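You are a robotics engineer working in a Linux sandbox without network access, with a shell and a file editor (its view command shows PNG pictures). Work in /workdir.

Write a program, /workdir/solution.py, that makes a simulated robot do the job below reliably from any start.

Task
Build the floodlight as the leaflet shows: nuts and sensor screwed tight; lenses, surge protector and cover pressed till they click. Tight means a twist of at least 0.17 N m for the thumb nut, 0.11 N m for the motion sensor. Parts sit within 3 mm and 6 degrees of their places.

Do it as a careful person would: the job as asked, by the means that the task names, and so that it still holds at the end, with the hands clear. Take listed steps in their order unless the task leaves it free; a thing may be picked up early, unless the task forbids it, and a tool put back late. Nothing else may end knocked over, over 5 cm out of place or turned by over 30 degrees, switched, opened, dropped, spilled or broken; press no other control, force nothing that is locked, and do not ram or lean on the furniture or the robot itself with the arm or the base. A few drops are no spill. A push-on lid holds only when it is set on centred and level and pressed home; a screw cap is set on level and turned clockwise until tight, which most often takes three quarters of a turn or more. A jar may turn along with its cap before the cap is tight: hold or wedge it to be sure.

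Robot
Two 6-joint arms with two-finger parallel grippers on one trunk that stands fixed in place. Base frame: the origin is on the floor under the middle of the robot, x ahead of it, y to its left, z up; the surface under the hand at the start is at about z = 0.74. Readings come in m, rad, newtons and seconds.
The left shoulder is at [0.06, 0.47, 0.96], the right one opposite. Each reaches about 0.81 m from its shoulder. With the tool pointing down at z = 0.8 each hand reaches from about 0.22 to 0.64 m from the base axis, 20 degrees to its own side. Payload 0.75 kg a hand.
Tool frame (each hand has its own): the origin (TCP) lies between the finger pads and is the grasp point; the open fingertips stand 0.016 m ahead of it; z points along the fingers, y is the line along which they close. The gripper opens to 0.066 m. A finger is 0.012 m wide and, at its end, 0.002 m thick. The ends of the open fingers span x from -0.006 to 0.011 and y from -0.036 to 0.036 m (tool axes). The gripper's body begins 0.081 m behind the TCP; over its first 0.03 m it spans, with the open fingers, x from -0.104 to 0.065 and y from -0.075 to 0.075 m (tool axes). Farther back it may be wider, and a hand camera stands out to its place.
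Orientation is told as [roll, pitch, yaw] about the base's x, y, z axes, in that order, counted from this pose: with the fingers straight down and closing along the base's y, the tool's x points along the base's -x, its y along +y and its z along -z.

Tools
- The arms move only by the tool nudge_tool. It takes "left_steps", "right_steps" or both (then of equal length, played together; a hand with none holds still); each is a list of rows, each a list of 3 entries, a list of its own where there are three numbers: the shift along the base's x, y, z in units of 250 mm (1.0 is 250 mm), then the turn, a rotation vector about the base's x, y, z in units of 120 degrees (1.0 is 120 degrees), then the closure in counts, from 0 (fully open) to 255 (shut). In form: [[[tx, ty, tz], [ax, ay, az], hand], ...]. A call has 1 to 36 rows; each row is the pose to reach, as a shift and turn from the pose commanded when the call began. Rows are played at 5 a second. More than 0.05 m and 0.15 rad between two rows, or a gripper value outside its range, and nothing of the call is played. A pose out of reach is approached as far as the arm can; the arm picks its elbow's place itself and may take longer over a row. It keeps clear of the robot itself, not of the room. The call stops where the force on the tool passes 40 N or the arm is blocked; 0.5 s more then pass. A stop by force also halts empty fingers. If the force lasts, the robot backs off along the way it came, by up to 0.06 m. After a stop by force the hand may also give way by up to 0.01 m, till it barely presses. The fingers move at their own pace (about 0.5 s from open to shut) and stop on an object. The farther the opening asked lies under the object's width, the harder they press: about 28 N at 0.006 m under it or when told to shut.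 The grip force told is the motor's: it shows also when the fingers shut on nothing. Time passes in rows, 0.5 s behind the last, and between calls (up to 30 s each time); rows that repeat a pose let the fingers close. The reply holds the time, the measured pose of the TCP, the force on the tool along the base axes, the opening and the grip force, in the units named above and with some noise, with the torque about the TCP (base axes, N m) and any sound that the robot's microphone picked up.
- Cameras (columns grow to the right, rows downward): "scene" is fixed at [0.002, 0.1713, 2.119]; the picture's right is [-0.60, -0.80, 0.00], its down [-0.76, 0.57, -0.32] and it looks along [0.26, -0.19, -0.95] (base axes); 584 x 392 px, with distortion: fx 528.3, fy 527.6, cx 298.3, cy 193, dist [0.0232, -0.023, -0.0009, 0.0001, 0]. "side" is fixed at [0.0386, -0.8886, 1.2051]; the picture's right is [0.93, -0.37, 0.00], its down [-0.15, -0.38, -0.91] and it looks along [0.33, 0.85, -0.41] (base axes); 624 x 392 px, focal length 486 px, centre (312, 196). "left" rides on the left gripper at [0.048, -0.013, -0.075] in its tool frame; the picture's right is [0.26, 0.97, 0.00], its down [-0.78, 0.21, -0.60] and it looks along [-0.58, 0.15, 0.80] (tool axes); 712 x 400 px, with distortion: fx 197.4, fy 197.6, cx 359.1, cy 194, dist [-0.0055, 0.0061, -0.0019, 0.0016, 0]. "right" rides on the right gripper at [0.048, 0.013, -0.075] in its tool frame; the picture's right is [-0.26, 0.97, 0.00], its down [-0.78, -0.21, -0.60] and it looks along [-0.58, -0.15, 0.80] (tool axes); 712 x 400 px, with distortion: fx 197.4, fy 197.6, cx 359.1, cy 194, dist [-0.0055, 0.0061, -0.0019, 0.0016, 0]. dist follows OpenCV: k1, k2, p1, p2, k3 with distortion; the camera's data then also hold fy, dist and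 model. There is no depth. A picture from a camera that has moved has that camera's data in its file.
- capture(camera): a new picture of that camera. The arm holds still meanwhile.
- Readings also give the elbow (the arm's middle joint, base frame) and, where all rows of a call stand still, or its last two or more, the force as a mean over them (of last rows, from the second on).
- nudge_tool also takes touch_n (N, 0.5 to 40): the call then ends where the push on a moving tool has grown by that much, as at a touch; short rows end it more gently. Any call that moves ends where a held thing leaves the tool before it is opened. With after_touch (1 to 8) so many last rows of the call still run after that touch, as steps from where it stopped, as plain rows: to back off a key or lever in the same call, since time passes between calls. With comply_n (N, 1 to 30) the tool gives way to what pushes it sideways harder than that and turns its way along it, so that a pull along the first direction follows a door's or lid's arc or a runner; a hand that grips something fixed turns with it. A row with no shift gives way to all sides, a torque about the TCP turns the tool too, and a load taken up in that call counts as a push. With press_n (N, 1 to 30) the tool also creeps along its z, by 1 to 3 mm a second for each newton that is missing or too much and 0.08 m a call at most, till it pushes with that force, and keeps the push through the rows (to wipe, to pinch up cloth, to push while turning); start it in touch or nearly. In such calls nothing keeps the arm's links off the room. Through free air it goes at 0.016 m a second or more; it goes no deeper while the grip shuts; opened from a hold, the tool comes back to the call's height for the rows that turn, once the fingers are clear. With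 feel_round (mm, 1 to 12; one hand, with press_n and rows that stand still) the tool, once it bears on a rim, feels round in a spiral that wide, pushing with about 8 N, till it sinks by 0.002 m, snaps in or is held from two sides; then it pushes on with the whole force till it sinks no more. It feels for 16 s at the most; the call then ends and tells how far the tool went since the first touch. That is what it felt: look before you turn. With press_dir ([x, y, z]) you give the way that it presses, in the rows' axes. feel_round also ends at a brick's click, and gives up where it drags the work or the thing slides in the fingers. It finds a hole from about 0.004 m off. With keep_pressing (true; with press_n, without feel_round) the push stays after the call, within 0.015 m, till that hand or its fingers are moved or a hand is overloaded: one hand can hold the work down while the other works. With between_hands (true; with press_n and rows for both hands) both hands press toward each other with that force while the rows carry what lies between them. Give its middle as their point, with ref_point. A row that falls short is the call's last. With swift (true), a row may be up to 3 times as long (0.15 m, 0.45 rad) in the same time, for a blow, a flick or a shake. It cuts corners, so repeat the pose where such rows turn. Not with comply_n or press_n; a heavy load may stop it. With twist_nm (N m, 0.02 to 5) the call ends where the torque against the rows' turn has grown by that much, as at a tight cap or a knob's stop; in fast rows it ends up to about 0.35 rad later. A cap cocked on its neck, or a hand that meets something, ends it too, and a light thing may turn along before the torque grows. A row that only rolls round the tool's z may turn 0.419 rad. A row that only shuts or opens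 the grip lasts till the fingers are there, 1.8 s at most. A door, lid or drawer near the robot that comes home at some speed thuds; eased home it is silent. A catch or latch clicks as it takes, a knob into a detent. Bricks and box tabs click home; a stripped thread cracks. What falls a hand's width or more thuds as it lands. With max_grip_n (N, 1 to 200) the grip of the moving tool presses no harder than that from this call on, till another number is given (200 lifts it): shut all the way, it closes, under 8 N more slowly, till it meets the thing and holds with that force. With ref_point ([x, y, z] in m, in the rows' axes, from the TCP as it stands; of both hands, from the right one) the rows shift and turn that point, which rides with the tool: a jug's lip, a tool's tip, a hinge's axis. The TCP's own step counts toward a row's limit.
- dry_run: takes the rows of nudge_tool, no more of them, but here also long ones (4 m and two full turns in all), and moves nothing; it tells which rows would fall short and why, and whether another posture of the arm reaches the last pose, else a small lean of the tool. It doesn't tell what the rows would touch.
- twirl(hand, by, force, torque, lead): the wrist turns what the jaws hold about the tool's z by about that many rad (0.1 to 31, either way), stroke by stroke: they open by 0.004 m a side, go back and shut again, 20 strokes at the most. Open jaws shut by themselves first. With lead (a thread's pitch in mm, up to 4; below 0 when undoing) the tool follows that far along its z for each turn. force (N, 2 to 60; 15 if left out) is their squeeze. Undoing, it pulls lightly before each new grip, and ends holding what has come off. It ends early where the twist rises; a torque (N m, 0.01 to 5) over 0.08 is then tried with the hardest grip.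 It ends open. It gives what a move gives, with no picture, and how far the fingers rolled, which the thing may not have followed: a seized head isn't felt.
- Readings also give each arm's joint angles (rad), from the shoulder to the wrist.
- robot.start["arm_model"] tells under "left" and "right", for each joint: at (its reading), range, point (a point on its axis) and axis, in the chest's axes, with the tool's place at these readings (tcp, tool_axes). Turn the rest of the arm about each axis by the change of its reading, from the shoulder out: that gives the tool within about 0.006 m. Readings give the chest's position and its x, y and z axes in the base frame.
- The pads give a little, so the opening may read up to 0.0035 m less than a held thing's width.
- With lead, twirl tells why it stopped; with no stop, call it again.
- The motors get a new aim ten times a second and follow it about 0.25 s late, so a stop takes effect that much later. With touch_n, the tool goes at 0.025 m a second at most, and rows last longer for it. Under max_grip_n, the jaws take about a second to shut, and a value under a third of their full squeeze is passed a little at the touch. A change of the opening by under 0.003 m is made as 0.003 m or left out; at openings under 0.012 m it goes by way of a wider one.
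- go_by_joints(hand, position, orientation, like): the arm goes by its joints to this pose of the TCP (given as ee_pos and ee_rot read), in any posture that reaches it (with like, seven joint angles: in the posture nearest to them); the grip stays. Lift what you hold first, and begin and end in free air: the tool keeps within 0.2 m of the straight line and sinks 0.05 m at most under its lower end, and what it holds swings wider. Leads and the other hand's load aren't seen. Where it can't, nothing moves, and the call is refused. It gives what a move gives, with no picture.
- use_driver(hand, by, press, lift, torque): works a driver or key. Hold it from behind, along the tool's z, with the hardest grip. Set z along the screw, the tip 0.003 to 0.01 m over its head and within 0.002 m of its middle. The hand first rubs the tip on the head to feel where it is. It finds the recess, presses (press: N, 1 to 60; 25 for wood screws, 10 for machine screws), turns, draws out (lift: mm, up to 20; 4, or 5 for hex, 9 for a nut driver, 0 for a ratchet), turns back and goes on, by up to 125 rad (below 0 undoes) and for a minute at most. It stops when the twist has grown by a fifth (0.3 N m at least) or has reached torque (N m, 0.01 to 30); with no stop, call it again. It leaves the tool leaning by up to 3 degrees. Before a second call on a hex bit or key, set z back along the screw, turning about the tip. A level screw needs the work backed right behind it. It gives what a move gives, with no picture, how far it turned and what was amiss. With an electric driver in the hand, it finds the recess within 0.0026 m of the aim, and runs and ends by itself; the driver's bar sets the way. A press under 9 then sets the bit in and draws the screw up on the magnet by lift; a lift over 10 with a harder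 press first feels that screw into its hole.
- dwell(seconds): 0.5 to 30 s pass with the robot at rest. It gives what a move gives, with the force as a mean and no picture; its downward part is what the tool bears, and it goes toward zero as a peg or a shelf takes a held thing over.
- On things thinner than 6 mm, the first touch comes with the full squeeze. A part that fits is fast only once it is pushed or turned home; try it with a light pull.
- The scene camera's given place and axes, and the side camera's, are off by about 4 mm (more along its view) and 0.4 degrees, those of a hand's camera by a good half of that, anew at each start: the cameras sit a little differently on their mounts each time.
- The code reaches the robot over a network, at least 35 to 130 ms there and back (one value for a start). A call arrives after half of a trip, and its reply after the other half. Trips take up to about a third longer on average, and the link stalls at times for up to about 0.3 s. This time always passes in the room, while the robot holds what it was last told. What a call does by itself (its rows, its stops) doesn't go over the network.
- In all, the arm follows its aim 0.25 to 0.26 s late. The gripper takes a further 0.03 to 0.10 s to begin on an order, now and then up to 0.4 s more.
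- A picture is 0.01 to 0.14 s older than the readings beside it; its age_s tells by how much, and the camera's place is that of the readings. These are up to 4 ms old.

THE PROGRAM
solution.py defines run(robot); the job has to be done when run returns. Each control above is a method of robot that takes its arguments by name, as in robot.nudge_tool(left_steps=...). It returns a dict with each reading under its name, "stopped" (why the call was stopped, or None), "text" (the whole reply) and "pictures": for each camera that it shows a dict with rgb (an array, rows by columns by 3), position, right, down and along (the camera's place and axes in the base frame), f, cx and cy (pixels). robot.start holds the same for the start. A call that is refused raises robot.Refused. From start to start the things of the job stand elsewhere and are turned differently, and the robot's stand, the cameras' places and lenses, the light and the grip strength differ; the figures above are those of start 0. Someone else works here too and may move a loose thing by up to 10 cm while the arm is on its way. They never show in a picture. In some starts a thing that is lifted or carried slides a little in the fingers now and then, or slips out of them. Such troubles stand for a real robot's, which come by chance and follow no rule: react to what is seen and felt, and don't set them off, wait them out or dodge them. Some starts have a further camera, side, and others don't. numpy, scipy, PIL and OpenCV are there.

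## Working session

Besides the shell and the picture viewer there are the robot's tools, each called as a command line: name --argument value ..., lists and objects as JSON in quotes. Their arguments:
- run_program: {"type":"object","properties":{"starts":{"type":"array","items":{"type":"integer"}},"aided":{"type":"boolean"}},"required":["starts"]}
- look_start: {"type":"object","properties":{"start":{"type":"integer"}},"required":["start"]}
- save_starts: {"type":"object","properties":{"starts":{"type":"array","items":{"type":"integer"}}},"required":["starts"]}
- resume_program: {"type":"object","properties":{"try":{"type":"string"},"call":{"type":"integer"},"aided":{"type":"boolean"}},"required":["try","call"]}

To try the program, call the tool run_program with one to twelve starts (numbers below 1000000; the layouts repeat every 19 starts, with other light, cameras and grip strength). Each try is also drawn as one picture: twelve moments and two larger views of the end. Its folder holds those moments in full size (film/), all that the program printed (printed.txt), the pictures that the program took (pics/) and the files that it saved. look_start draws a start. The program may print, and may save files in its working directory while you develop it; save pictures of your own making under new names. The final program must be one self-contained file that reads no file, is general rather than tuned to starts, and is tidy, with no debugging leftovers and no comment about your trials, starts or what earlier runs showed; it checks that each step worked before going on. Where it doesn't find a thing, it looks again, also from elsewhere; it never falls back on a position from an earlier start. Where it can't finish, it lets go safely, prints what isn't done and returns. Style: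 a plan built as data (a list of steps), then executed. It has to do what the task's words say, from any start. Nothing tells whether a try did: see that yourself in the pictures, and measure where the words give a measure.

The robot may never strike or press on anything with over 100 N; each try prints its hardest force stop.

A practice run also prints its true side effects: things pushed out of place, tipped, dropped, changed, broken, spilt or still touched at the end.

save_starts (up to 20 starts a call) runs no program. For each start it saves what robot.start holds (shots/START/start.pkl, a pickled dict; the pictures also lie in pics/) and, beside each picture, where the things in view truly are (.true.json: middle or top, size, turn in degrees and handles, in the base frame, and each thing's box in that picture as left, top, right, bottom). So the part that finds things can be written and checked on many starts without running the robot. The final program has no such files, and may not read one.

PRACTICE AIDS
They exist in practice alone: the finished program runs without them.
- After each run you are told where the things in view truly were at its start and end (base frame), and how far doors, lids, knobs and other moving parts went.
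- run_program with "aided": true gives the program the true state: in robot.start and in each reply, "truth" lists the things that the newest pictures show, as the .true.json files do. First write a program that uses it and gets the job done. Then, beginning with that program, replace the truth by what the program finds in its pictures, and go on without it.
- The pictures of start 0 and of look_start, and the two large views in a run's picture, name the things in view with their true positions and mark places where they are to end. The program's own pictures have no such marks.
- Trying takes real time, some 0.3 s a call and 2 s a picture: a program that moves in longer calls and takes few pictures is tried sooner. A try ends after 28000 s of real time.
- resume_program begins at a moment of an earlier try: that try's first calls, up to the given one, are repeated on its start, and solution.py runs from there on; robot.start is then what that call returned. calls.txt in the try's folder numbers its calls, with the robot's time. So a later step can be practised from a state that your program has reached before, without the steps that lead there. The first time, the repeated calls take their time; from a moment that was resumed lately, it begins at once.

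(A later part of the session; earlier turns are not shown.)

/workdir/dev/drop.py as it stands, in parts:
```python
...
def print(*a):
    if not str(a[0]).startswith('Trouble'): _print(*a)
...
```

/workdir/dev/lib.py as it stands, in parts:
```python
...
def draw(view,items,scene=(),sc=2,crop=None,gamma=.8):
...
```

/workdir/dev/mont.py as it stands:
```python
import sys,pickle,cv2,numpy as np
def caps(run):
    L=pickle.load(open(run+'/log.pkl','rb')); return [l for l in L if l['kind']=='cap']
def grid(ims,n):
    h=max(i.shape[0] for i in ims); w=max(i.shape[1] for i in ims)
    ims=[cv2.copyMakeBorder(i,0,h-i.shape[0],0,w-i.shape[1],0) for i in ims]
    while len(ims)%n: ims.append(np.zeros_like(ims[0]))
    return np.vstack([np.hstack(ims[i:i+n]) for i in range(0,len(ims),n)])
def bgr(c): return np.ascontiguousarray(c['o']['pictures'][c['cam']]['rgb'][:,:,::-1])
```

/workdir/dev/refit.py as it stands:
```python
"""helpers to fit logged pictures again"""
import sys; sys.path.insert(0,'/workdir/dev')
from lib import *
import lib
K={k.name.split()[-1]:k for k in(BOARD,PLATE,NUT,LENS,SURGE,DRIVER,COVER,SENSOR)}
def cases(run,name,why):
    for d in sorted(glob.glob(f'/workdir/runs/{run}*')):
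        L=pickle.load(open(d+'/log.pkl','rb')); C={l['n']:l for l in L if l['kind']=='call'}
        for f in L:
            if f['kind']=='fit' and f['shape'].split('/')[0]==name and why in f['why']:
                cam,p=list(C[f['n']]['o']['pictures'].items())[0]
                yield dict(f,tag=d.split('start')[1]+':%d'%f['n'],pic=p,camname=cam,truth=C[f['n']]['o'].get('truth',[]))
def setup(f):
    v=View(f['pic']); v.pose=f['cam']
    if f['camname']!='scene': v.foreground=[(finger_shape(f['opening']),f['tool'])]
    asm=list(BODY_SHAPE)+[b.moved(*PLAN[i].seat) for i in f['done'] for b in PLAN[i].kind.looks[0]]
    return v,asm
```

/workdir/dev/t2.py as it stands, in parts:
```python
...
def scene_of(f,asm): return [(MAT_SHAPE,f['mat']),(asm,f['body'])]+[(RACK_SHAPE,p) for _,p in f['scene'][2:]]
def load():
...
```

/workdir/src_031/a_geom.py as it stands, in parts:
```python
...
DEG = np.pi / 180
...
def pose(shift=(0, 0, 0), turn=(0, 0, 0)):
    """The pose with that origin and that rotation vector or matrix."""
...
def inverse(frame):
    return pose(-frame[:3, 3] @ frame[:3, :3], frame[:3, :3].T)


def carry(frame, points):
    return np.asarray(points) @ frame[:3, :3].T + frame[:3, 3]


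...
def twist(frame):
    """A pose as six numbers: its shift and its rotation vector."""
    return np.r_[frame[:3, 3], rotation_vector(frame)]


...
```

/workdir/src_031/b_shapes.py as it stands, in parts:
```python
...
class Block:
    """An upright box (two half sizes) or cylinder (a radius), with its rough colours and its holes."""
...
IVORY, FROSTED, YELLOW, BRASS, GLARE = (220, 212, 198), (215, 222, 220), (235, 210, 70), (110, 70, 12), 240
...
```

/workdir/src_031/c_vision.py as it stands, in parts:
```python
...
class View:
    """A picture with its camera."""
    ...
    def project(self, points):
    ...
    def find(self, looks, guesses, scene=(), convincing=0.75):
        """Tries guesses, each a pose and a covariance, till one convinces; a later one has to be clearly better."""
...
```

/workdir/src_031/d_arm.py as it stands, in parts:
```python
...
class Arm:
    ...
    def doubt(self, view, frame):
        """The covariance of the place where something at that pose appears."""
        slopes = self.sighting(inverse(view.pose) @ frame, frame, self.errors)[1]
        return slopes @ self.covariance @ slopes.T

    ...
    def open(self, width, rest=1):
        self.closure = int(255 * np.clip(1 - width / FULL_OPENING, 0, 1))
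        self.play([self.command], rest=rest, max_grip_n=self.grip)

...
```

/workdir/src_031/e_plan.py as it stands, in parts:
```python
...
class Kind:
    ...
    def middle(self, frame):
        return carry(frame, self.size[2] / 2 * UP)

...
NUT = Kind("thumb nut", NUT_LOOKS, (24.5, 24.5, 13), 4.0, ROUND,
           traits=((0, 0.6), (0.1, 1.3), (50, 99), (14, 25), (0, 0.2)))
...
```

```bash
cd /workdir && ./lg 031_start80 3 4 " mv | st |turn|open" | head -70; cat dev/t2.py | head -30; cat dev/lib.py | head -50
```

```text
 245 347.6 STEP 3 thumb nut
 247 353.1 fit body 0.60 [0.4 -0.5 -0. -0. 0. 0.1]
 247 353.1 SURVEY 10 of 10 [] body [421.1 91.2 -1. ] []
 247 353.1 PICK thumb nut [462. 294. 740.] tilt 0 left lean 0 yaw -60.00 cost 0.66
 249 358.6 fit nut/1 0.94 [-4. -1.8 -0.5 0. -0. -0. ]
 249 358.6 found 0.94 [464.6 297.6 739.5] slant 0 true [-0.1 -1. 0.5 0. 33. ]
 251 360.5 fit nut/1 0.92 [-0.1 -0. 0.3 0.1 -0. 0. ]
 251 360.5 found 0.92 [464.6 297.6 739.8] slant 0 true [-0.1 -1.1 0.2 0. 33. ]
 258 369.3 fit body 0.62 [0.6 -0.6 -0. 0.1 0.1 0.2]
 258 369.3 fit nut/1 0.85 [0.5 1.1 -0.6 4.6 0.1 -0. ]
 258 369.3 TROUBLE the thumb nut sits askew in the fingers
 258 369.3 PUT [288. 168. 740.] tilt 0
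 265 379.4 LEFT 4.29
 273 391.8 fit body 0.59 [-0.2 0. -0. -0. 0. -0. ]
 273 391.8 SURVEY 10 of 10 [] body [421.7 90.6 -0.8] []
 273 391.8 PICK thumb nut [290. 170. 740.] tilt 0 left lean 0 yaw -75.00 cost 0.62
 275 397.7 fit nut/1 0.94 [0.7 0.9 -0.2 0. -0. 0. ]
 275 397.7 found 0.94 [289.6 169. 739.8] slant 0 true [-0.1 0.6 0.2 0. 3. ]
 277 409.5 fit nut/0 0.84 [0.2 -0.1 0.5 0. -0. -0. ]
 277 409.5 found 0.84 [289.4 169.1 740.3] slant 0 true [0.1 0.5 -0.3 0. 3. ]
 285 418.4 fit body 0.71 [0.1 -0.1 -0.1 -0.1 0.2 0.1]
 285 418.4 fit nut/0 0.84 [0.4 0.9 -0.8 4.7 0.2 0. ]
 285 418.4 TROUBLE the thumb nut sits askew in the fingers
 285 418.4 PUT [288. 168. 740.] tilt 0
 294 430.4 LEFT 4.13
 302 441.9 fit body 0.59 [-0.3 0.2 -0. -0. 0. -0.1]
 302 441.9 SURVEY 10 of 10 [] body [421.8 90.4 -0.7] []
 302 441.9 PICK thumb nut [288. 170. 740.] tilt 0 left lean 0 yaw -75.00 cost 0.91
 304 447.7 fit nut/1 0.93 [-0.1 -0.1 0.1 0. -0. 0. ]
 304 447.7 found 0.93 [288. 170.1 740.1] slant 0 true [0.5 0.5 -0.1 0. 34. ]
 306 458.7 fit nut/0 0.76 [0.2 0. 0.3 0.1 0. -0. ]
 306 458.7 found 0.76 [287.8 170. 740.4] slant 0 true [0.7 0.5 -0.4 0. 34. ]
 313 468.4 fit body 0.50 [0.1 -0.1 -0.1 -0.3 -0.2 -0.1]
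 313 468.4 TROUBLE the body isn't seen
 313 468.4 PUT [288. 168. 740.] tilt 0
 324 480.6 LEFT 3.59
 332 492.0 fit body 0.60 [-0.3 0.1 -0. -0. 0. -0.1]
 332 492.0 SURVEY 10 of 10 [] body [421.8 90.4 -0.7] []
 332 492.0 PICK thumb nut [288. 168. 740.] tilt 0 left lean 4 yaw -60.00 cost 1.44
 334 497.5 fit nut/1 0.93 [0.5 -0.4 -0.4 0. -0. 0. ]
 334 497.5 found 0.93 [287.4 168.1 739.6] slant 0 true [0.1 -0.5 0.4 0. 78. ]
 336 509.3 fit nut/1 0.92 [0.5 0.8 0.6 -0. -0.1 0. ]
 336 509.3 found 0.92 [287.5 167.1 740.3] slant 0 true [0.1 0.4 -0.3 0. 78. ]
 345 519.0 fit body 0.61 [0. -0.3 -0.3 0. -0.1 -0.1]
 345 519.0 fit nut/0 0.90 [0.5 1.2 -0.8 4.7 0.1 0. ]
 345 519.0 TROUBLE the thumb nut sits askew in the fingers
 345 519.0 PUT [288. 168. 740.] tilt 0
 349 526.2 LEFT 9.08
 357 538.5 fit body 0.60 [-0.4 0.4 -0. -0. 0. -0. ]
 357 538.5 SURVEY 10 of 10 [] body [421.8 90.2 -0.8] []
 357 538.5 PICK thumb nut [288. 170. 740.] tilt 0 left lean 0 yaw -60.00 cost 0.60
 359 544.2 fit nut/1 0.95 [-0.9 -0.4 -0.3 0. -0. -0. ]
 359 544.2 found 0.95 [288.5 170.8 739.7] slant 0 true [-0. 0.8 0.3 0. 66. ]
 361 556.8 fit nut/1 0.90 [0.2 -0.2 0.4 0. -0. -0. ]
 361 556.8 found 0.90 [288.3 170.9 740.2] slant 0 true [0.2 0.7 -0.2 0. 66. ]
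 367 563.8 fit body 0.55 [-0.1 0.4 -0.9 0. -0.3 -0. ]
 367 563.8 fit nut/1 0.86 [0.5 0.9 -0.7 4.6 0.1 -0. ]
 367 563.8 TROUBLE the thumb nut sits askew in the fingers
 367 563.8 PUT [288. 168. 740.] tilt 0
 375 574.2 LEFT 3.92
 383 586.1 fit body 0.60 [-0.3 0.1 -0. -0. 0. 0. ]
 383 586.1 SURVEY 10 of 10 [] body [421.7 90.5 -0.8] []
 383 586.1 PICK thumb nut [288. 168. 740.] tilt 0 left lean 0 yaw -30.00 cost 1.26
 385 591.7 fit nut/1 0.93 [-0.5 1.2 -0.1 0. -0. 0. ]
 385 591.7 found 0.93 [289.3 167.8 739.9] slant 0 true [0.2 0.8 0.1 0. 68. ]
 387 603.8 fit nut/1 0.96 [-0.1 0.3 -0.7 -0. -0.1 -0. ]
 387 603.8 found 0.96 [289.6 167.8 739.3] slant 0 true [-0.1 0.8 0.7 0. 68. ]
 394 611.9 fit body 0.53 [0.1 -0.2 -0.5 -0.2 -0.3 -0. ]
 394 611.9 fit nut/1 0.78 [0.4 0.1 0.4 0.1 0.1 -0. ]
 394 611.9 held [1.6 -0.4 17.8] part [-36.3 87.9 77.2 0. -0.2 -105.2] true [-0.2 -0.1 -0.2 2. 82. ]
"""all orientation hypotheses on logged visits -> v/hyp_PART.pkl"""
from refit import *
import time
def scene_of(f,asm): return [(MAT_SHAPE,f['mat']),(asm,f['body'])]+[(RACK_SHAPE,p) for _,p in f['scene'][2:]]
def load():
    V=[dict(f,tag=r[1:]+'/'+f['tag']) for r in ('028','029') for f in pickle.load(open(f'/workdir/v/visits{r}.pkl','rb')) if f['true']]
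    out=[];seen=set();n={}
    for f in V:
        key=(f['tag'].split(':')[0],f['name'],f['true']['tilt'],tuple((f['frame'][:2,3]/30).round()))
        if key in seen or f['name'] in('board','plate'): continue
        seen.add(key); c=(f['name'],f['true']['tilt']); n[c]=n.get(c,0)+1
        if n[c]<=(14 if f['name']=='lens' else 6): out.append(f)
    return out
if __name__=='__main__':
    V=load(); k=int(sys.argv[1]); out={}
    for f in V[k::2]:
        if len(sys.argv)>2 and f['name'] not in sys.argv[2:]: continue
        v,asm=setup(f); kind=K[f['name']]; sc=scene_of(f,asm); t=time.time(); h=kind.size[2]/2
        mid=level(*f['frame'][:3,3]+(0,0,h),heading(f['frame'])); R=[]
        rnd=kind.turns==ROUND
        looks=kind.looks[:1] if kind is not DRIVER else kind.looks
        if kind is SURGE: looks=[looks[0]+[Block((x,0),(2.2,8),(24,24.1),(170,190,220)) for x in(-3.6,3.6)]]
        for tilt in (0,45,90,135,180):
            for az in (range(0,360,45 if rnd else 90) if tilt%180 else (0,)):
                for spin in ((0,) if rnd else (0,90)):
                    g=mid@level(0,0,0,az*DEG)@pose(turn=(tilt*DEG,0,0))@level(0,0,-h,spin*DEG)
                    fit=v.find(looks,[(g,kind.doubt(7,7,7,13,13,15))],sc); R.append(((tilt,az,spin),fit.pose,fit.score,fit.edges))
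        out[f['tag']]=(f['name'],f['true']['tilt'],f['true']['at'],R,time.time()-t)
    pickle.dump(out,open(f'/workdir/v/hyp{k}.pkl','wb'))
import glob,sys,pickle,json,os
sys.path.insert(0,'/workdir/dev')
for _f in sorted(glob.glob('/workdir/src/*.py')): exec(compile(open(_f).read(),_f,'exec'),globals())
from mont import grid,caps
np.set_printoptions(suppress=True,linewidth=200,precision=2)
def draw(view,items,scene=(),sc=2,crop=None,gamma=.8):
    im=cv2.resize((255*(view.rgb/255)**gamma).astype(np.uint8)[:,:,::-1],None,fx=sc,fy=sc,interpolation=cv2.INTER_CUBIC)
    for i,(sh,fr) in enumerate(items):
        e=view.edges(sh,fr,[x for j,x in enumerate(items) if j!=i]+list(scene))
        if not len(e.points): continue
        off,st=view.measure(e,2)
        for (x,y),r,s in zip(e.pixels,off,st): cv2.circle(im,(int((x+.5)*sc),int((y+.5)*sc)),1,(0,255,0) if abs(r)<.8 and s>4 else (0,0,255),-1)
    if crop is not None:
        x,y,w,h=crop; x=int(np.clip(x-w/2,0,view.rgb.shape[1]-w)); y=int(np.clip(y-h/2,0,view.rgb.shape[0]-h)); im=im[int(y*sc):int((y+h)*sc),int(x*sc):int((x+w)*sc)]
    return np.ascontiguousarray(im[::-1,::-1])
def start(s): return pickle.load(open(f'/workdir/shots/{s}/start.pkl','rb'))
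def truth(s):
    seen={}
    for f in glob.glob(f'/workdir/shots/{s}/pics/*.true.json'):
        for t in json.load(open(f))['things']: seen[t['name'],tuple(t['centre'])]=t
    return list(seen.values())
def nominal_mount(n):
    s=1 if n=='left' else -1
    return pose((47.7,-12.6*s,-75.15),rotation_vector(np.array([[.2562*s,.9666,0],[-.7755,.2056*s,-.5969],[-.577,.1529*s,.8023]]).T))
```

```bash
cd /workdir && python3 dev/pic.py 031_start80 258 285 031_start83 272 c=100 s=6 w=3 && cp v/a.png v/b.png && python3 dev/pic.py 031_start80 258 285 031_start83 272 c=100 s=6 w=3 raw=1 && python3 -c "
import cv2,numpy as np
cv2.imwrite('v/a.png',np.vstack([cv2.imread('v/b.png'),cv2.imread('v/a.png')]))"
```

```text
(no output)
```

View /workdir/v/a.png

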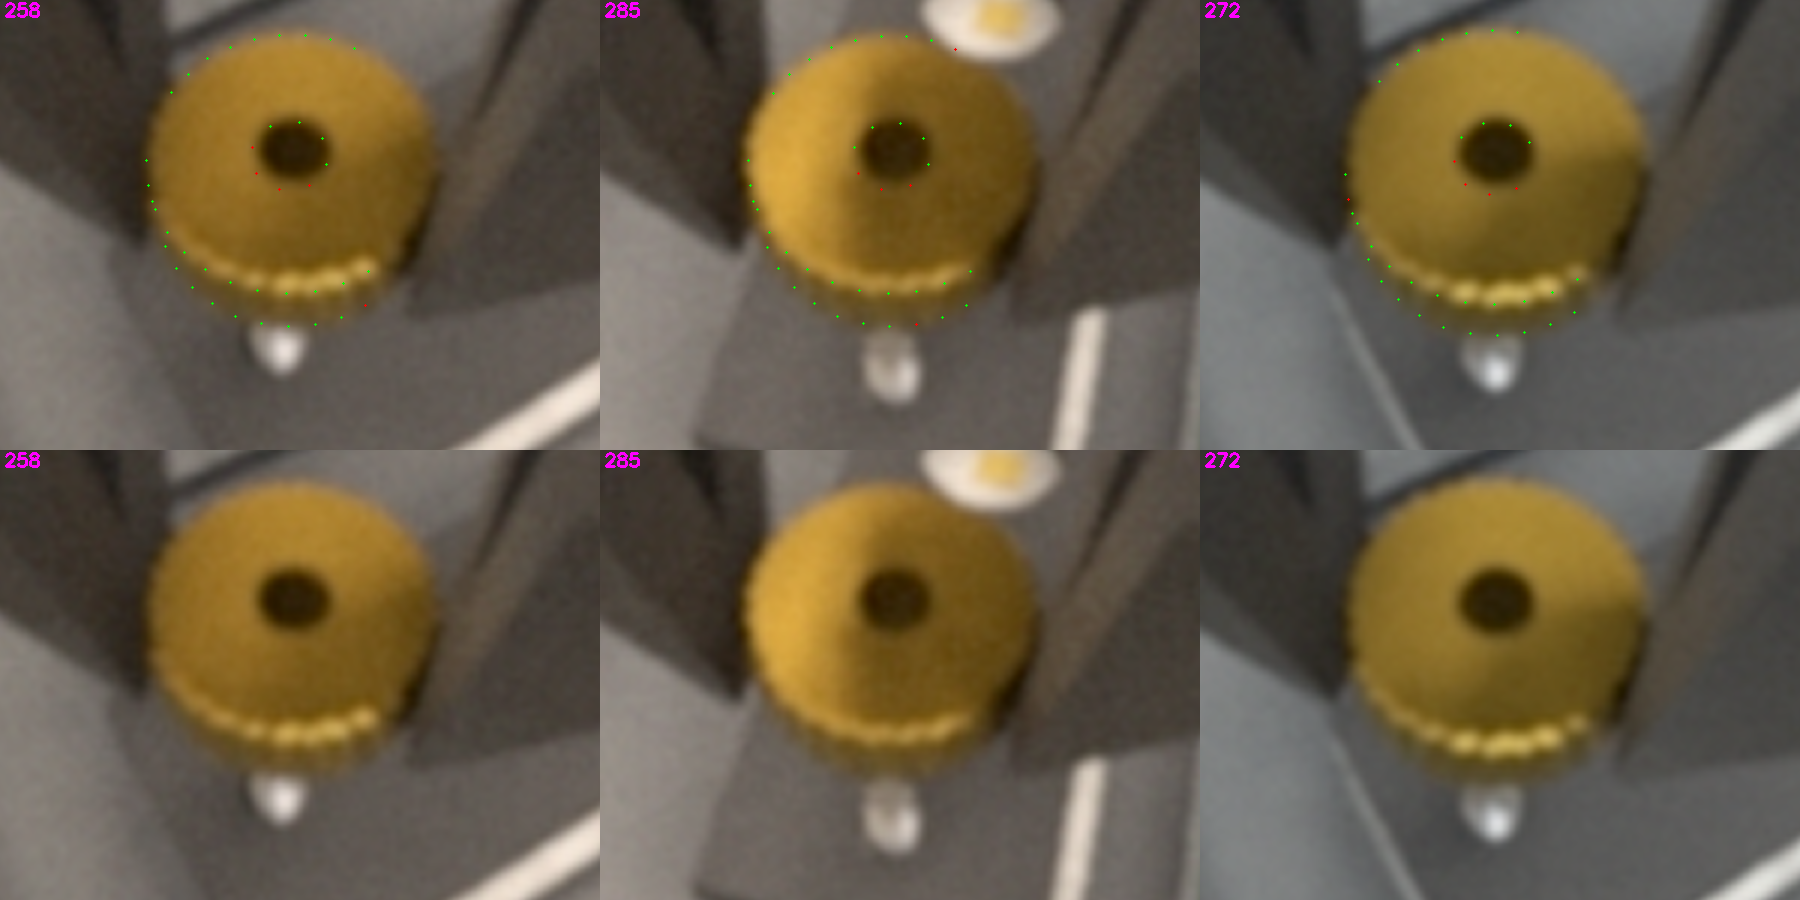

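```bash
cd /workdir/dev && cat > n1.py <<'EOF'
from t2 import *
out=[]
for run in ('029','031'):
  for why in ('sight_part','sight_loose','inspect'):
    C=list(cases(run,'nut',why))
    for f in C:
        t=[t for t in f['truth'] if 'nut' in t['name']]
        if not t: continue
        t=min(t,key=lambda t:np.linalg.norm(np.array(t['centre'])*1000-f['pose'][:3,3]))
        if np.linalg.norm(np.array(t['centre'])*1000-f['pose'][:3,3])>25: continue
        f=dict(f,why=why,tilt=t['tilt'],tz=t['centre'][2]*1000); del f['truth']; out.append(f)
pickle.dump(out,open('/workdir/v/nuts.pkl','wb'))
import collections; print(collections.Counter((f['why'],f['tilt']) for f in out))
EOF
python3 n1.py
```

```text
Counter({('sight_loose', 0): 138, ('sight_part', 0): 68, ('inspect', 0): 46, ('sight_part', 1): 43, ('sight_part', 2): 14, ('sight_loose', 16): 2, ('sight_part', 3): 1, ('sight_part', 14): 1, ('sight_part', 5): 1})
```

```bash
cd /workdir/dev && cat > n2.py <<'EOF'
from t2 import *
N=pickle.load(open('/workdir/v/nuts.pkl','rb'))
ims=[]
sel=[f for f in N if f['why']=='sight_part'][::11][:12]+[f for f in N if f['why']=='sight_loose'][1::24][:6]
for f in sel:
    v,asm=setup(f); c=v.project(carry(f['pose'],(0,0,9)))
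    ims.append(draw(v,[],sc=5,crop=(*c,60,60)))
cv2.imwrite('/workdir/v/a.png',np.vstack([np.hstack(ims[i:i+6]) for i in (0,6,12)]))
EOF
python3 n2.py
```

```text
(no output)
```

View /workdir/v/a.png

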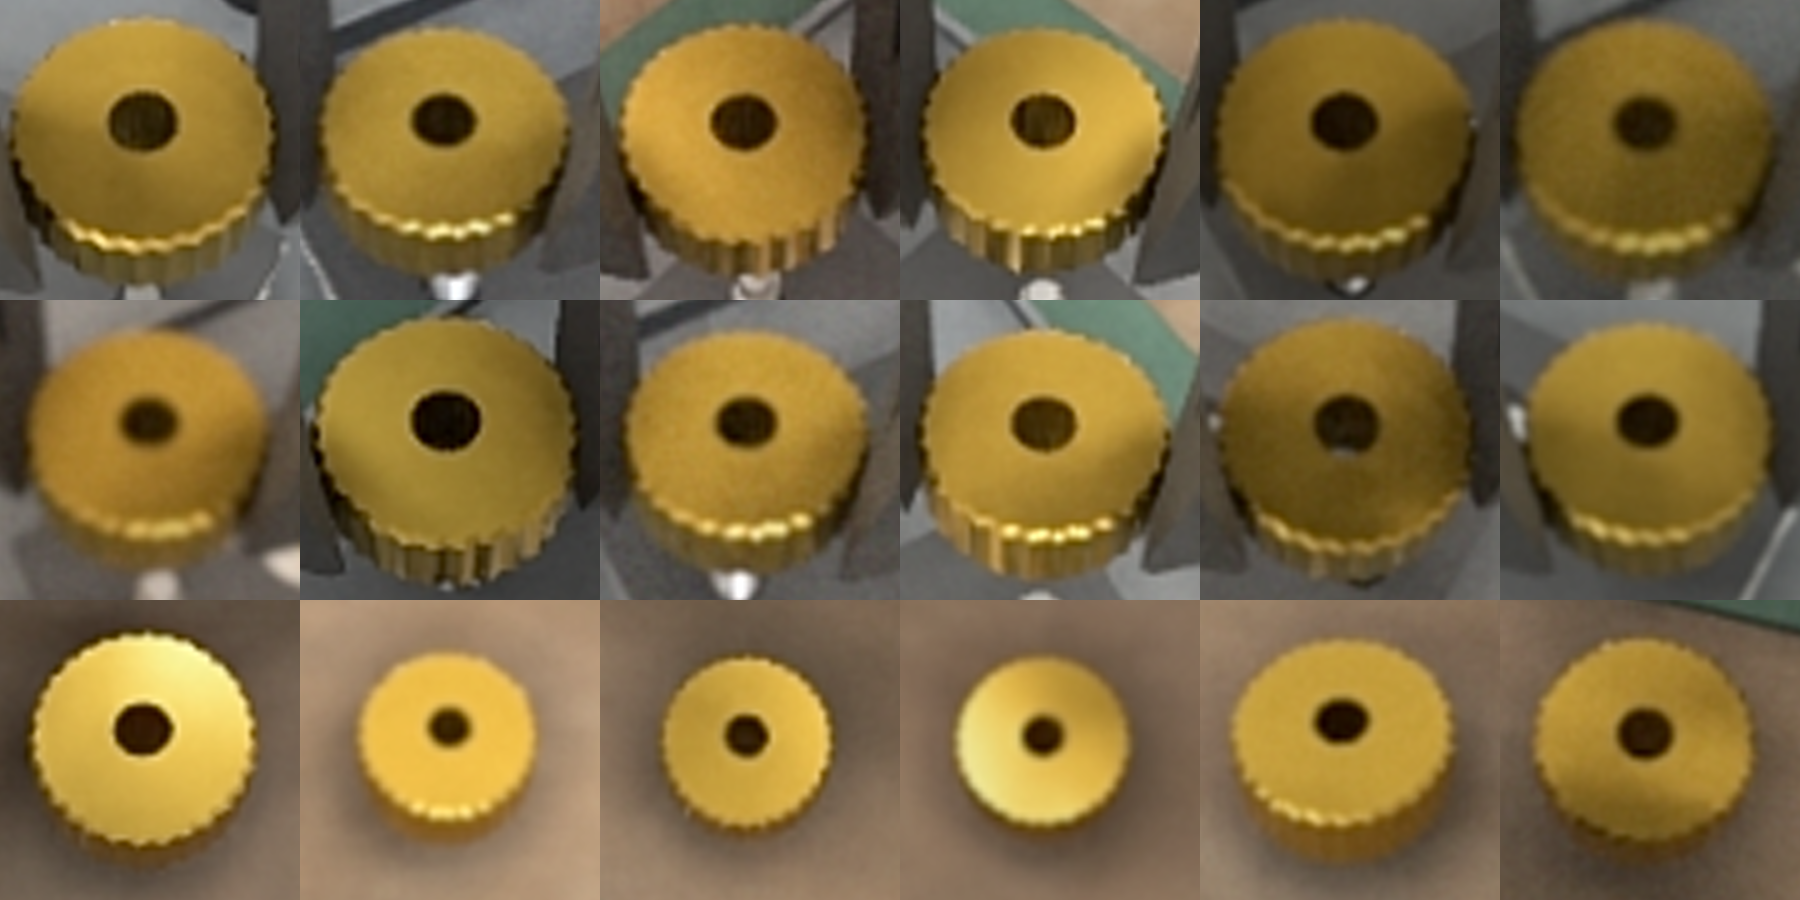

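```bash
cd /workdir/dev && cat > n3.py <<'EOF'
from t2 import *
from multiprocessing import Pool
N=pickle.load(open('/workdir/v/nuts.pkl','rb'))
H=[f for f in N if f['why']=='sight_part' and f['tilt']<=2][::3]
Lo=[f for f in N if f['why']=='sight_loose' and f['tilt']==0][1::6]
def looks(r,lo,hi,rt,top,rh):
    return [[Block((0,0),r,(lo,hi),c,BRASS),*([Block((0,0),rt,(hi,top),c,c)] if top>hi else []),Block((0,0),7,(0,lo),c,BRASS),Block((0,0),rh,(-.05,top+.05),(60,40,10))] for c in ((185,130,35),(240,215,95))]
def ev(p):
    Lk=looks(*p); R=[];Q=[]
    for f in H:
        v,asm=setup(f); sc=scene_of(f,asm); lever=np.eye(6); lever[1,3]=8
        a=v.find(Lk,[(f['frame'],f['cov'])],sc); b=v.find(Lk,[(f['frame'],lever@NUT.doubt(.4,3.5,3,6,.5,.5)@lever.T)],sc)
        R.append([a.score,b.score,twist(inverse(f['frame'])@b.pose)[3]/DEG,*twist(inverse(f['frame'])@a.pose)[:3],NUT.middle(a.pose)[2]-f['tz']])
    for f in Lo:
        v,asm=setup(f); a=v.find(Lk,[(f['frame'],f['cov'])],scene_of(f,asm)); Q.append([a.score,a.pose[2,3]-740])
    R=np.array(R);Q=np.array(Q)
    return '%s firm %.2f min %.2f slid %.2f roll %.1f sd %.1f shift %s sd %s dz %.1f | loose %.2f z %.1f'%(p,R[:,0].mean(),R[:,0].min(),R[:,1].mean(),R[:,2].mean(),R[:,2].std(),R[:,3:6].mean(0).round(2),R[:,3:6].std(0).round(2),R[:,6].mean(),*np.median(Q,0))
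P=eval(sys.argv[1])
with Pool(2) as p:
    for s in p.imap(ev,P): print(s,flush=True)
EOF
time python3 n3.py "[(12,4.5,12.5,0,12.5,3.2),(12,4.5,12.5,0,12.5,3.0),(12,4.5,12.2,11.2,13,3.0),(12,4.5,12.4,11.4,13,3.1),(12,4.5,12,11.2,13,3.1),(12,5.2,12.2,11.2,13,3.0),(11.8,4.5,12.2,11.2,13,3.0),(12.2,4.5,12.2,11.4,13,3.1)]"
```

```text
(12, 4.5, 12.5, 0, 12.5, 3.2) firm 0.89 min 0.64 slid 0.90 roll 2.1 sd 1.0 shift [ 0.04 -0.24  0.63] sd [0.26 0.37 0.45] dz 0.9 | loose 0.97 z -0.2
(12, 4.5, 12.5, 0, 12.5, 3.0) firm 0.90 min 0.64 slid 0.92 roll 2.0 sd 0.9 shift [ 0.04 -0.25  0.66] sd [0.26 0.37 0.45] dz 0.9 | loose 0.99 z -0.0
(12, 4.5, 12.2, 11.2, 13, 3.0) firm 0.92 min 0.78 slid 0.94 roll 1.8 sd 0.9 shift [ 0.04 -0.34  0.88] sd [0.26 0.38 0.42] dz 1.1 | loose 0.99 z 0.0
(12, 4.5, 12.4, 11.4, 13, 3.1) firm 0.92 min 0.72 slid 0.94 roll 1.9 sd 0.9 shift [ 0.04 -0.29  0.7 ] sd [0.27 0.37 0.44] dz 1.0 | loose 0.98 z -0.2
(12, 4.5, 12, 11.2, 13, 3.1) firm 0.92 min 0.77 slid 0.94 roll 1.7 sd 0.9 shift [ 0.04 -0.34  0.93] sd [0.26 0.38 0.39] dz 1.2 | loose 0.98 z 0.1
(12, 5.2, 12.2, 11.2, 13, 3.0) firm 0.92 min 0.79 slid 0.92 roll 1.0 sd 1.1 shift [ 0.05 -0.54  1.09] sd [0.28 0.38 0.44] dz 1.3 | loose 0.99 z 0.2
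(11.8, 4.5, 12.2, 11.2, 13, 3.0) firm 0.90 min 0.68 slid 0.95 roll 2.3 sd 1.0 shift [ 0.05 -0.68  1.43] sd [0.28 0.39 0.45] dz 1.7 | loose 0.99 z 0.9
(12.2, 4.5, 12.2, 11.4, 13, 3.1) firm 0.92 min 0.80 slid 0.93 roll 1.3 sd 0.9 shift [0.03 0.04 0.28] sd [0.25 0.38 0.45] dz 0.5 | loose 0.99 z -1.0
real	2m18.636s
user	4m7.809s
sys	0m11.803s
```

```bash
cd /workdir/dev && time python3 n3.py "[(12.1,5.0,12.2,11.3,13,3.0),(12.1,5.0,12.0,11.3,13,3.0),(12.1,5.3,12.2,11.3,13,3.05),(12.1,5.0,12.2,11.3,13.3,3.0)]"
```

```text
(12.1, 5.0, 12.2, 11.3, 13, 3.0) firm 0.93 min 0.84 slid 0.93 roll 0.9 sd 1.0 shift [ 0.05 -0.32  0.79] sd [0.27 0.4  0.47] dz 1.0 | loose 0.99 z -0.4
(12.1, 5.0, 12.0, 11.3, 13, 3.0) firm 0.93 min 0.84 slid 0.93 roll 0.9 sd 1.0 shift [ 0.05 -0.31  0.89] sd [0.26 0.39 0.44] dz 1.1 | loose 0.98 z -0.3
(12.1, 5.3, 12.2, 11.3, 13, 3.05) firm 0.92 min 0.83 slid 0.92 roll 0.6 sd 1.1 shift [ 0.05 -0.37  0.84] sd [0.28 0.39 0.46] dz 1.1 | loose 0.99 z -0.4
(12.1, 5.0, 12.2, 11.3, 13.3, 3.0) firm 0.93 min 0.84 slid 0.93 roll 1.1 sd 0.9 shift [ 0.04 -0.3   0.68] sd [0.26 0.39 0.44] dz 0.9 | loose 0.98 z -0.5
real	1m11.053s
user	2m5.404s
sys	0m7.283s
```

```bash
cd /workdir && ./lg 031_start88 7 9 " mv | st |turn|open" | head -5; grep -n "STEP" runs/031_start88/log.txt;  ./lg 031_start88 4 9 " mv | st |turn|open|held|LEFT|fit body" | head -90
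```

```text
 421 594.5 STEP 7 lens
 423 598.5 fit body 0.60 [-0.8 0.1 -0. 0. 0. -0.1]
 423 598.5 SURVEY 6 of 6 [] body [373.1 -63.7 0.2] []
 423 598.5 PICK lens [228. -240. 740.] tilt 0 right lean 0 yaw 165.00 cost 3.73
 425 607.4 fit lens/0 0.00 [0.4 -1.6 -0. 0. -0. 0. ]
28:  26   55.2 STEP 0 diode board
69:  55   91.9 STEP 1 lens plate
114:  88  133.4 STEP 2 thumb nut
243: 202  293.1 STEP 3 thumb nut
395: 337  485.0 STEP 4 lens
443: 370  526.3 STEP 5 lens
481: 396  560.8 STEP 6 lens
518: 421  594.5 STEP 7 lens
600: 483  693.3 STEP 8 lens
 337 485.0 STEP 4 lens
 339 490.1 SURVEY 9 of 9 [] body [372.1 -63.1 0. ] []
 339 490.1 PICK lens [282. -488. 740.] tilt 0 right lean 0 yaw -0.00 cost 0.01
 341 494.2 fit lens/0 0.88 [2.2 0.1 0.3 0. -0. -0. ]
 341 494.2 found 0.88 [282.1 -490.2 740.3] slant 0 true [1.1 1.6 -0.3 0. -138. ]
 343 495.7 fit lens/0 0.96 [-0.2 0.4 0. 0.1 -0. -0. ]
 343 495.7 found 0.96 [282.4 -490. 740.3] slant 0 true [0.8 1.5 -0.3 0. -138. ]
 352 507.9 fit lens/0 0.87 [0. -0.2 0. 0. 0. -0. ]
 354 509.6 fit lens/0 0.80 [0. 0. 0. 0. 0. -0.]
 361 516.2 fit lens/0 0.87 [-0. -0.1 0.1 0. 0. -0. ]
 367 522.1 TEXT nudge_tool ['heard: snap']
 370 526.3 DONE lens true [0.2 -1.4 0. 0. -54. ]
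 370 526.3 STEP 5 lens
 372 530.7 SURVEY 8 of 8 [] body [373.2 -63.2 -0.2] []
 372 530.7 PICK lens [262. -364. 740.] tilt 0 right lean 0 yaw 30.00 cost 0.01
 374 535.7 fit lens/0 0.79 [1.5 -0.4 0.1 0. -0. -0. ]
 374 535.7 found 0.79 [262.4 -365.5 740.1] slant 0 true [-0.2 -0.1 -0.1 0. -145. ]
 376 537.2 fit lens/0 0.97 [-0.3 -0.1 -0.5 0. -0. -0. ]
 376 537.2 found 0.97 [262.1 -365.3 739.6] slant 0 true [0.1 -0.3 0.4 0. -145. ]
 382 546.2 fit lens/0 0.74 [0. 1. 0.1 -0. 0. 0. ]
 384 548.1 fit lens/0 0.83 [-0. -0. -0. 0. 0. 0.]
 393 556.3 TEXT nudge_tool ['heard: snap']
 396 560.8 DONE lens true [0. -1.3 0. 0. -98. ]
 396 560.8 STEP 6 lens
 398 564.8 SURVEY 7 of 7 [] body [373.2 -63.3 -0. ] []
 398 564.8 PICK lens [442. -308. 740.] tilt 0 right lean 0 yaw 30.00 cost 0.26
 400 570.0 fit lens/0 0.91 [2.4 -0.6 0. 0. -0. -0. ]
 400 570.0 found 0.91 [442.7 -310.4 740. ] slant 0 true [0.5 0.9 -0. 0. -38. ]
 402 571.5 fit lens/0 0.95 [-0.1 -0.1 -0.4 0. -0. -0. ]
 402 571.5 found 0.95 [442.6 -310.4 739.7] slant 0 true [0.6 0.9 0.3 0. -38. ]
 408 580.5 fit lens/0 0.75 [0.1 -0.2 -0. 0. 0. -0. ]
 410 582.4 fit lens/0 0.79 [-0. -0. 0. 0. 0. 0.]
 418 590.3 TEXT nudge_tool ['heard: snap']
 421 594.5 DONE lens true [0.1 -0.7 0. 0. 7. ]
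 421 594.5 STEP 7 lens
 423 598.5 SURVEY 6 of 6 [] body [373.1 -63.7 0.2] []
 423 598.5 PICK lens [228. -240. 740.] tilt 0 right lean 0 yaw 165.00 cost 3.73
 425 607.4 fit lens/0 0.00 [0.4 -1.6 -0. 0. -0. 0. ]
 425 607.4 TROUBLE the lens isn't where it was seen
 430 618.4 SURVEY 5 of 6 [] body [373.1 -63.7 0.2] []
 430 618.4 PICK lens [528. -18. 740.] tilt 0 right lean 22 yaw 45.00 cost 9.48
 432 628.1 fit lens/0 1.00 [3.2 -0.8 -0.4 0. -0. 0. ]
 432 628.1 found 1.00 [529.7 -20.8 739.6] slant 0 true [0.5 1.3 0.4 0. 154. ]
 434 633.2 fit lens/0 0.91 [-0. 0.4 -0.6 0.1 -0. -0. ]
 434 633.2 found 0.91 [530. -20.5 739. ] slant 0 true [0.2 1. 1. 0. 154. ]
 448 647.7 PUT [240. -72. 740.] tilt 0
 459 662.9 PICK lens [241. -72. 740.] tilt 0 right lean 0 yaw 150.00 cost 2.92
 461 665.3 fit lens/0 0.80 [-2.8 -2.7 0.1 0. -0. -0. ]
 461 665.3 found 0.80 [241.5 -76. 740.1] slant 0 true [-0.3 -0.6 -0.1 0. -124. ]
 463 670.2 fit lens/0 0.90 [0.1 0.2 0.2 0.1 -0. -0. ]
 463 670.2 found 0.90 [241.4 -75.8 740.3] slant 0 true [-0.3 -0.7 -0.3 0. -124. ]
 469 678.1 fit lens/0 0.70 [0.1 -0.6 0. 0. 0. -0. ]
 471 679.8 fit lens/0 0.64 [0. 0. -0. 0. 0. 0.]
 480 688.7 TEXT nudge_tool ['heard: snap']
 483 693.3 DONE lens true [-0.9 -1. 0. 0. -175. ]
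 483 693.3 STEP 8 lens
 487 705.2 SURVEY 5 of 5 BAD [('lens', array([230., 556.]))] body [373.2 -63.4 0.2] []
 487 705.2 PICK lens [230. 556. 740.] tilt 0 left lean 8 yaw 15.00 cost 1.64
 489 708.1 fit lens/0 0.26 [-4.9 -15.1 -0. 0. -0. 0. ]
 489 708.1 TROUBLE the lens isn't where it was seen
 496 725.6 SURVEY 5 of 5 BAD [('lens', array([222., 556.]))] body [373.2 -63.4 0.2] []
 496 725.6 PICK lens [222. 556. 740.] tilt 0 left lean 8 yaw 15.00 cost 3.20
 498 728.6 fit lens/0 0.24 [-3.8 -10.9 0. -0. 0. 0. ]
 498 728.6 TROUBLE the lens isn't where it was seen
 520 769.3 TROUBLE no lens is found
 539 801.1 TROUBLE no lens is found
 558 833.3 TROUBLE no lens is found
 577 865.7 TROUBLE no lens is found
 596 897.2 TROUBLE no lens is found
 615 929.1 TROUBLE no lens is found
 634 962.4 TROUBLE no lens is found
 653 994.6 TROUBLE no lens is found
 672 1026.7 TROUBLE no lens is found
 691 1058.8 TROUBLE no lens is found
 691 1058.8 DONE lens true [-0.8 -31. 0. 0. -175. ]
```

```bash
cd /workdir && python3 - <<'EOF'
import pickle,numpy as np
L=pickle.load(open('runs/031_start88/log.pkl','rb'))
prev=None
for l in L:
    if l['kind']=='call' and 395<l['n']<432:
        t=[(np.round(np.array(t['centre'])*1000).tolist(),t['tilt']) for t in l['o'].get('truth',[]) if t['name'].endswith('lens') and t['centre'][0]<.25]
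        print(l['n'],l['name'],l['kw'].get('camera',''),l['o'].get('clock'),t,np.round(np.array(l['o'].get('right_ee_pos',[0,0,0]))*1000))
EOF
python3 dev/pic.py 031_start88 423 425 430 487 489 raw=1 w=3
```

```text
396 nudge_tool  560.8 [([227.0, -238.0, 749.0], 0)] [338. -87. 845.]
397 nudge_tool  564.8 [([227.0, -238.0, 749.0], 0)] [ 297. -602. 1014.]
398 capture scene None [([227.0, -238.0, 749.0], 0)] [0 0 0]
399 nudge_tool  570.0 [([227.0, -238.0, 749.0], 0)] [ 440. -303.  824.]
400 capture right None [([227.0, -238.0, 749.0], 0)] [0 0 0]
401 nudge_tool  571.5 [([227.0, -238.0, 749.0], 0)] [ 444. -301.  783.]
402 capture right None [([227.0, -238.0, 749.0], 0)] [0 0 0]
403 nudge_tool  572.7 [([227.0, -238.0, 749.0], 0)] [ 445. -300.  771.]
404 nudge_tool  573.5 [([227.0, -238.0, 749.0], 0)] [ 444. -302.  764.]
405 nudge_tool  574.4 [([227.0, -238.0, 749.0], 0)] [ 444. -303.  764.]
406 nudge_tool  575.8 [([227.0, -238.0, 749.0], 0)] [ 444. -303.  763.]
407 nudge_tool  580.5 [([227.0, -238.0, 749.0], 0)] [337. -58. 828.]
408 capture right None [([227.0, -238.0, 749.0], 0)] [0 0 0]
409 nudge_tool  582.4 [([227.0, -238.0, 749.0], 0)] [337. -56. 819.]
410 capture right None [([227.0, -238.0, 749.0], 0)] [0 0 0]
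411 nudge_tool  584.0 [([227.0, -238.0, 749.0], 0)] [337. -55. 812.]
412 nudge_tool  584.8 [([227.0, -238.0, 749.0], 0)] [337. -55. 811.]
413 nudge_tool  585.8 [([227.0, -238.0, 749.0], 0)] [336. -57. 806.]
414 nudge_tool  586.6 [([227.0, -238.0, 749.0], 0)] [336. -56. 802.]
415 nudge_tool  587.5 [([227.0, -238.0, 749.0], 0)] [337. -56. 801.]
416 nudge_tool  588.3 [([227.0, -238.0, 749.0], 0)] [337. -56. 801.]
417 nudge_tool  589.1 [([227.0, -238.0, 749.0], 0)] [337. -56. 801.]
418 nudge_tool  590.3 [([227.0, -238.0, 749.0], 0)] [337. -56. 800.]
419 nudge_tool  591.5 [([227.0, -238.0, 749.0], 0)] [337. -56. 800.]
420 nudge_tool  592.7 [([227.0, -238.0, 749.0], 0)] [337. -56. 799.]
421 nudge_tool  594.5 [([227.0, -238.0, 749.0], 0)] [338. -56. 844.]
422 nudge_tool  598.5 [([227.0, -238.0, 749.0], 0)] [ 295. -600. 1012.]
423 capture scene None [([227.0, -238.0, 749.0], 0)] [0 0 0]
424 nudge_tool  607.4 [([187.0, -210.0, 749.0], 0)] [ 235. -235.  822.]
425 capture right None [([179.0, -204.0, 749.0], 0)] [0 0 0]
426 nudge_tool  608.7 [([179.0, -204.0, 749.0], 0)] [ 235. -235.  822.]
427 nudge_tool  609.9 [([179.0, -204.0, 749.0], 0)] [ 235. -235.  822.]
428 nudge_tool  611.9 [([179.0, -204.0, 749.0], 0)] [ 239. -234.  867.]
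429 nudge_tool  618.4 [([179.0, -204.0, 749.0], 0)] [ 297. -601. 1018.]
430 capture scene None [([179.0, -204.0, 749.0], 0)] [0 0 0]
431 nudge_tool  628.1 [([179.0, -204.0, 749.0], 0)] [519. -12. 816.]
```

View /workdir/v/a.png

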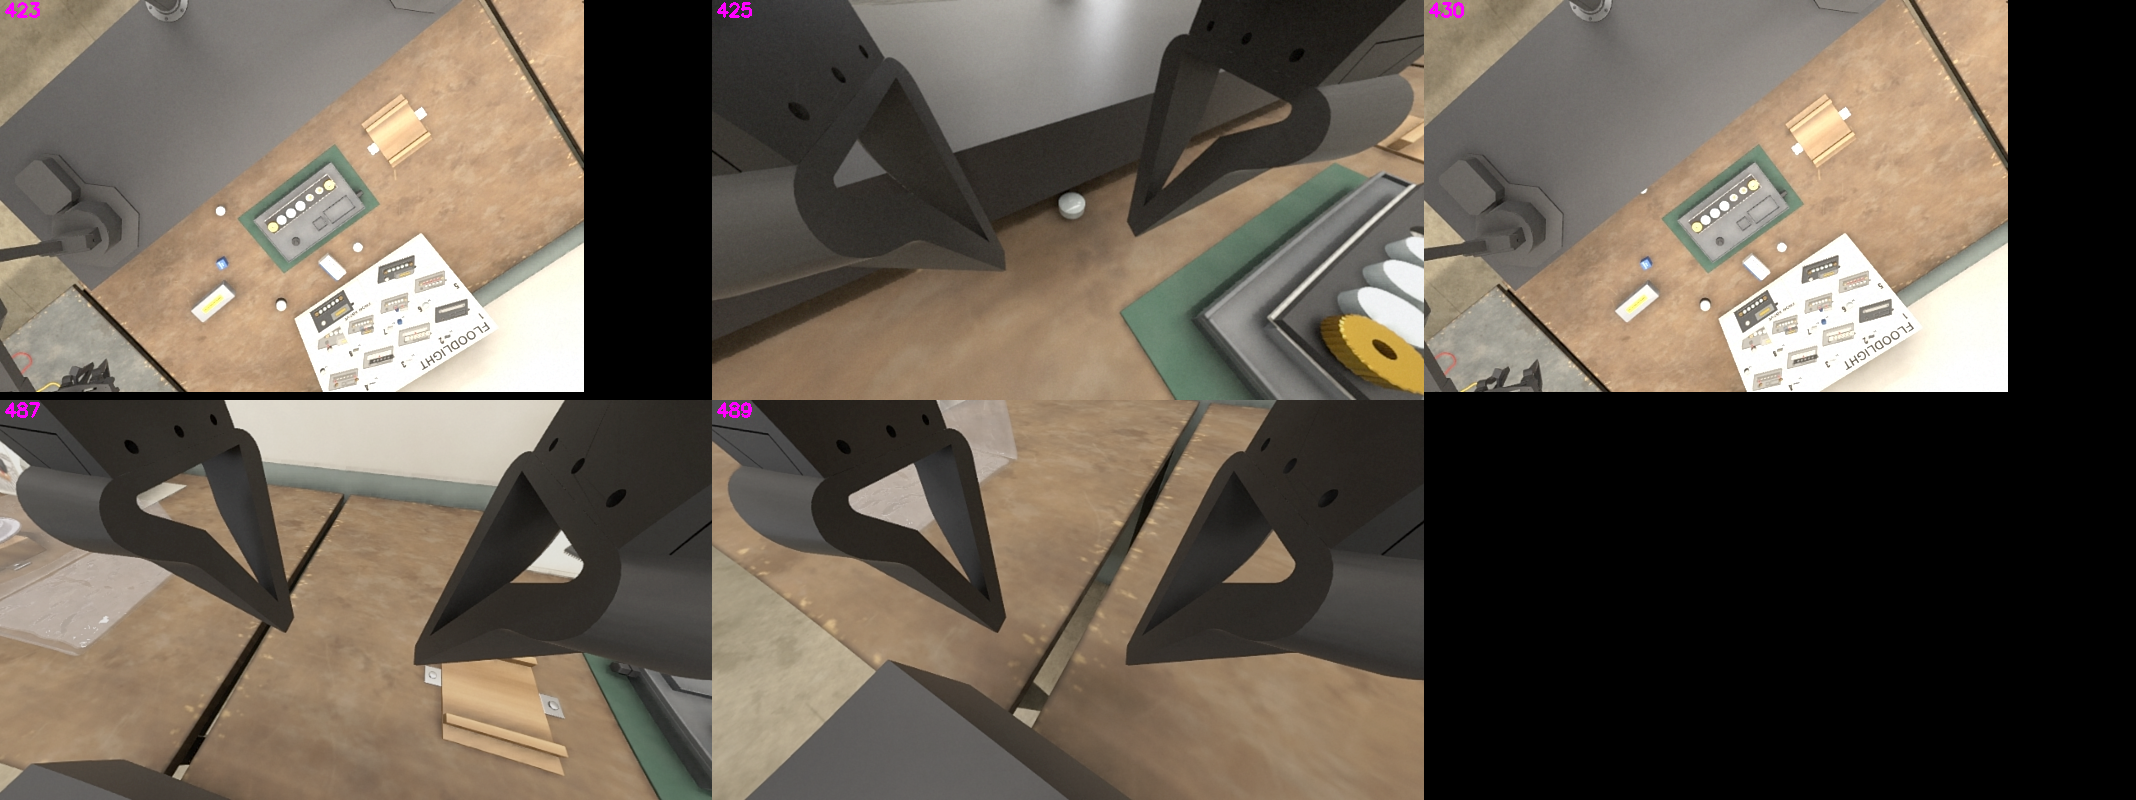

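```bash
cd /workdir/dev && cat > n4.py <<'EOF'
from t2 import *
L=pickle.load(open('/workdir/runs/031_start88/log.pkl','rb'))
def view(n):
    c=[l for l in L if l['kind']=='call' and l['n']==n][0]; v=View(list(c['o']['pictures'].values())[0])
    for f in L:
        if f['kind']=='fit' and f['n']==n: v.pose=f['cam']
    return v
ims=[]
for n in (425,430):
    v=view(n); im=cv2.resize(v.rgb.astype(np.uint8)[:,:,::-1],None,fx=1.5,fy=1.5)
    for (x,z),c in (((150,740),(0,0,255)),((160,740),(0,255,255)),((150,830),(255,0,0)),((160,830),(0,255,0))):
        for y in range(-500,300,15):
            p=v.project(np.array([x,y,z])); cv2.circle(im,(int(p[0]*1.5),int(p[1]*1.5)),1,c,-1)
    ims.append(im[::-1,::-1][:588])
cv2.imwrite('/workdir/v/a.png',np.hstack(ims))
EOF
python3 n4.py; grep -l dry_run /workdir/dev/*.py; ls /workdir/dev
```

```text
/workdir/dev/e2.py
/workdir/dev/x1.py
/workdir/dev/x5.py
an3.py
ba1.py
ba2.py
base0.py
bias.py
cmp.py
drop.py
e1.py
e2.py
e3.py
e4.py
ed.py
edge.py
err1.py
err2.py
fing.py
geo.py
hooks.py
ins.py
k1.py
k2.py
k3.py
lens.py
lib.py
mont.py
mp.py
n1.py
n2.py
n3.py
n4.py
o1.py
o2.py
o3.py
o4.py
o5.py
p1.py
p2.py
p3.py
pic.py
plot.py
r1.py
r2.py
r3.py
r4.py
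r5.py
r6.py
r7.py
refit.py
res.py
res2.py
st.py
t1.py
t10.py
t11.py
t12.py
t13.py
t2.py
t3.py
t4.py
t5.py
t6.py
t7.py
t8.py
t9.py
tint.py
tq.py
tum.py
vp.py
x1.py
x2.py
x25.py
x26.py
x3.py
x4.py
x5.py
x6.py
x7.py
zerr.py
```

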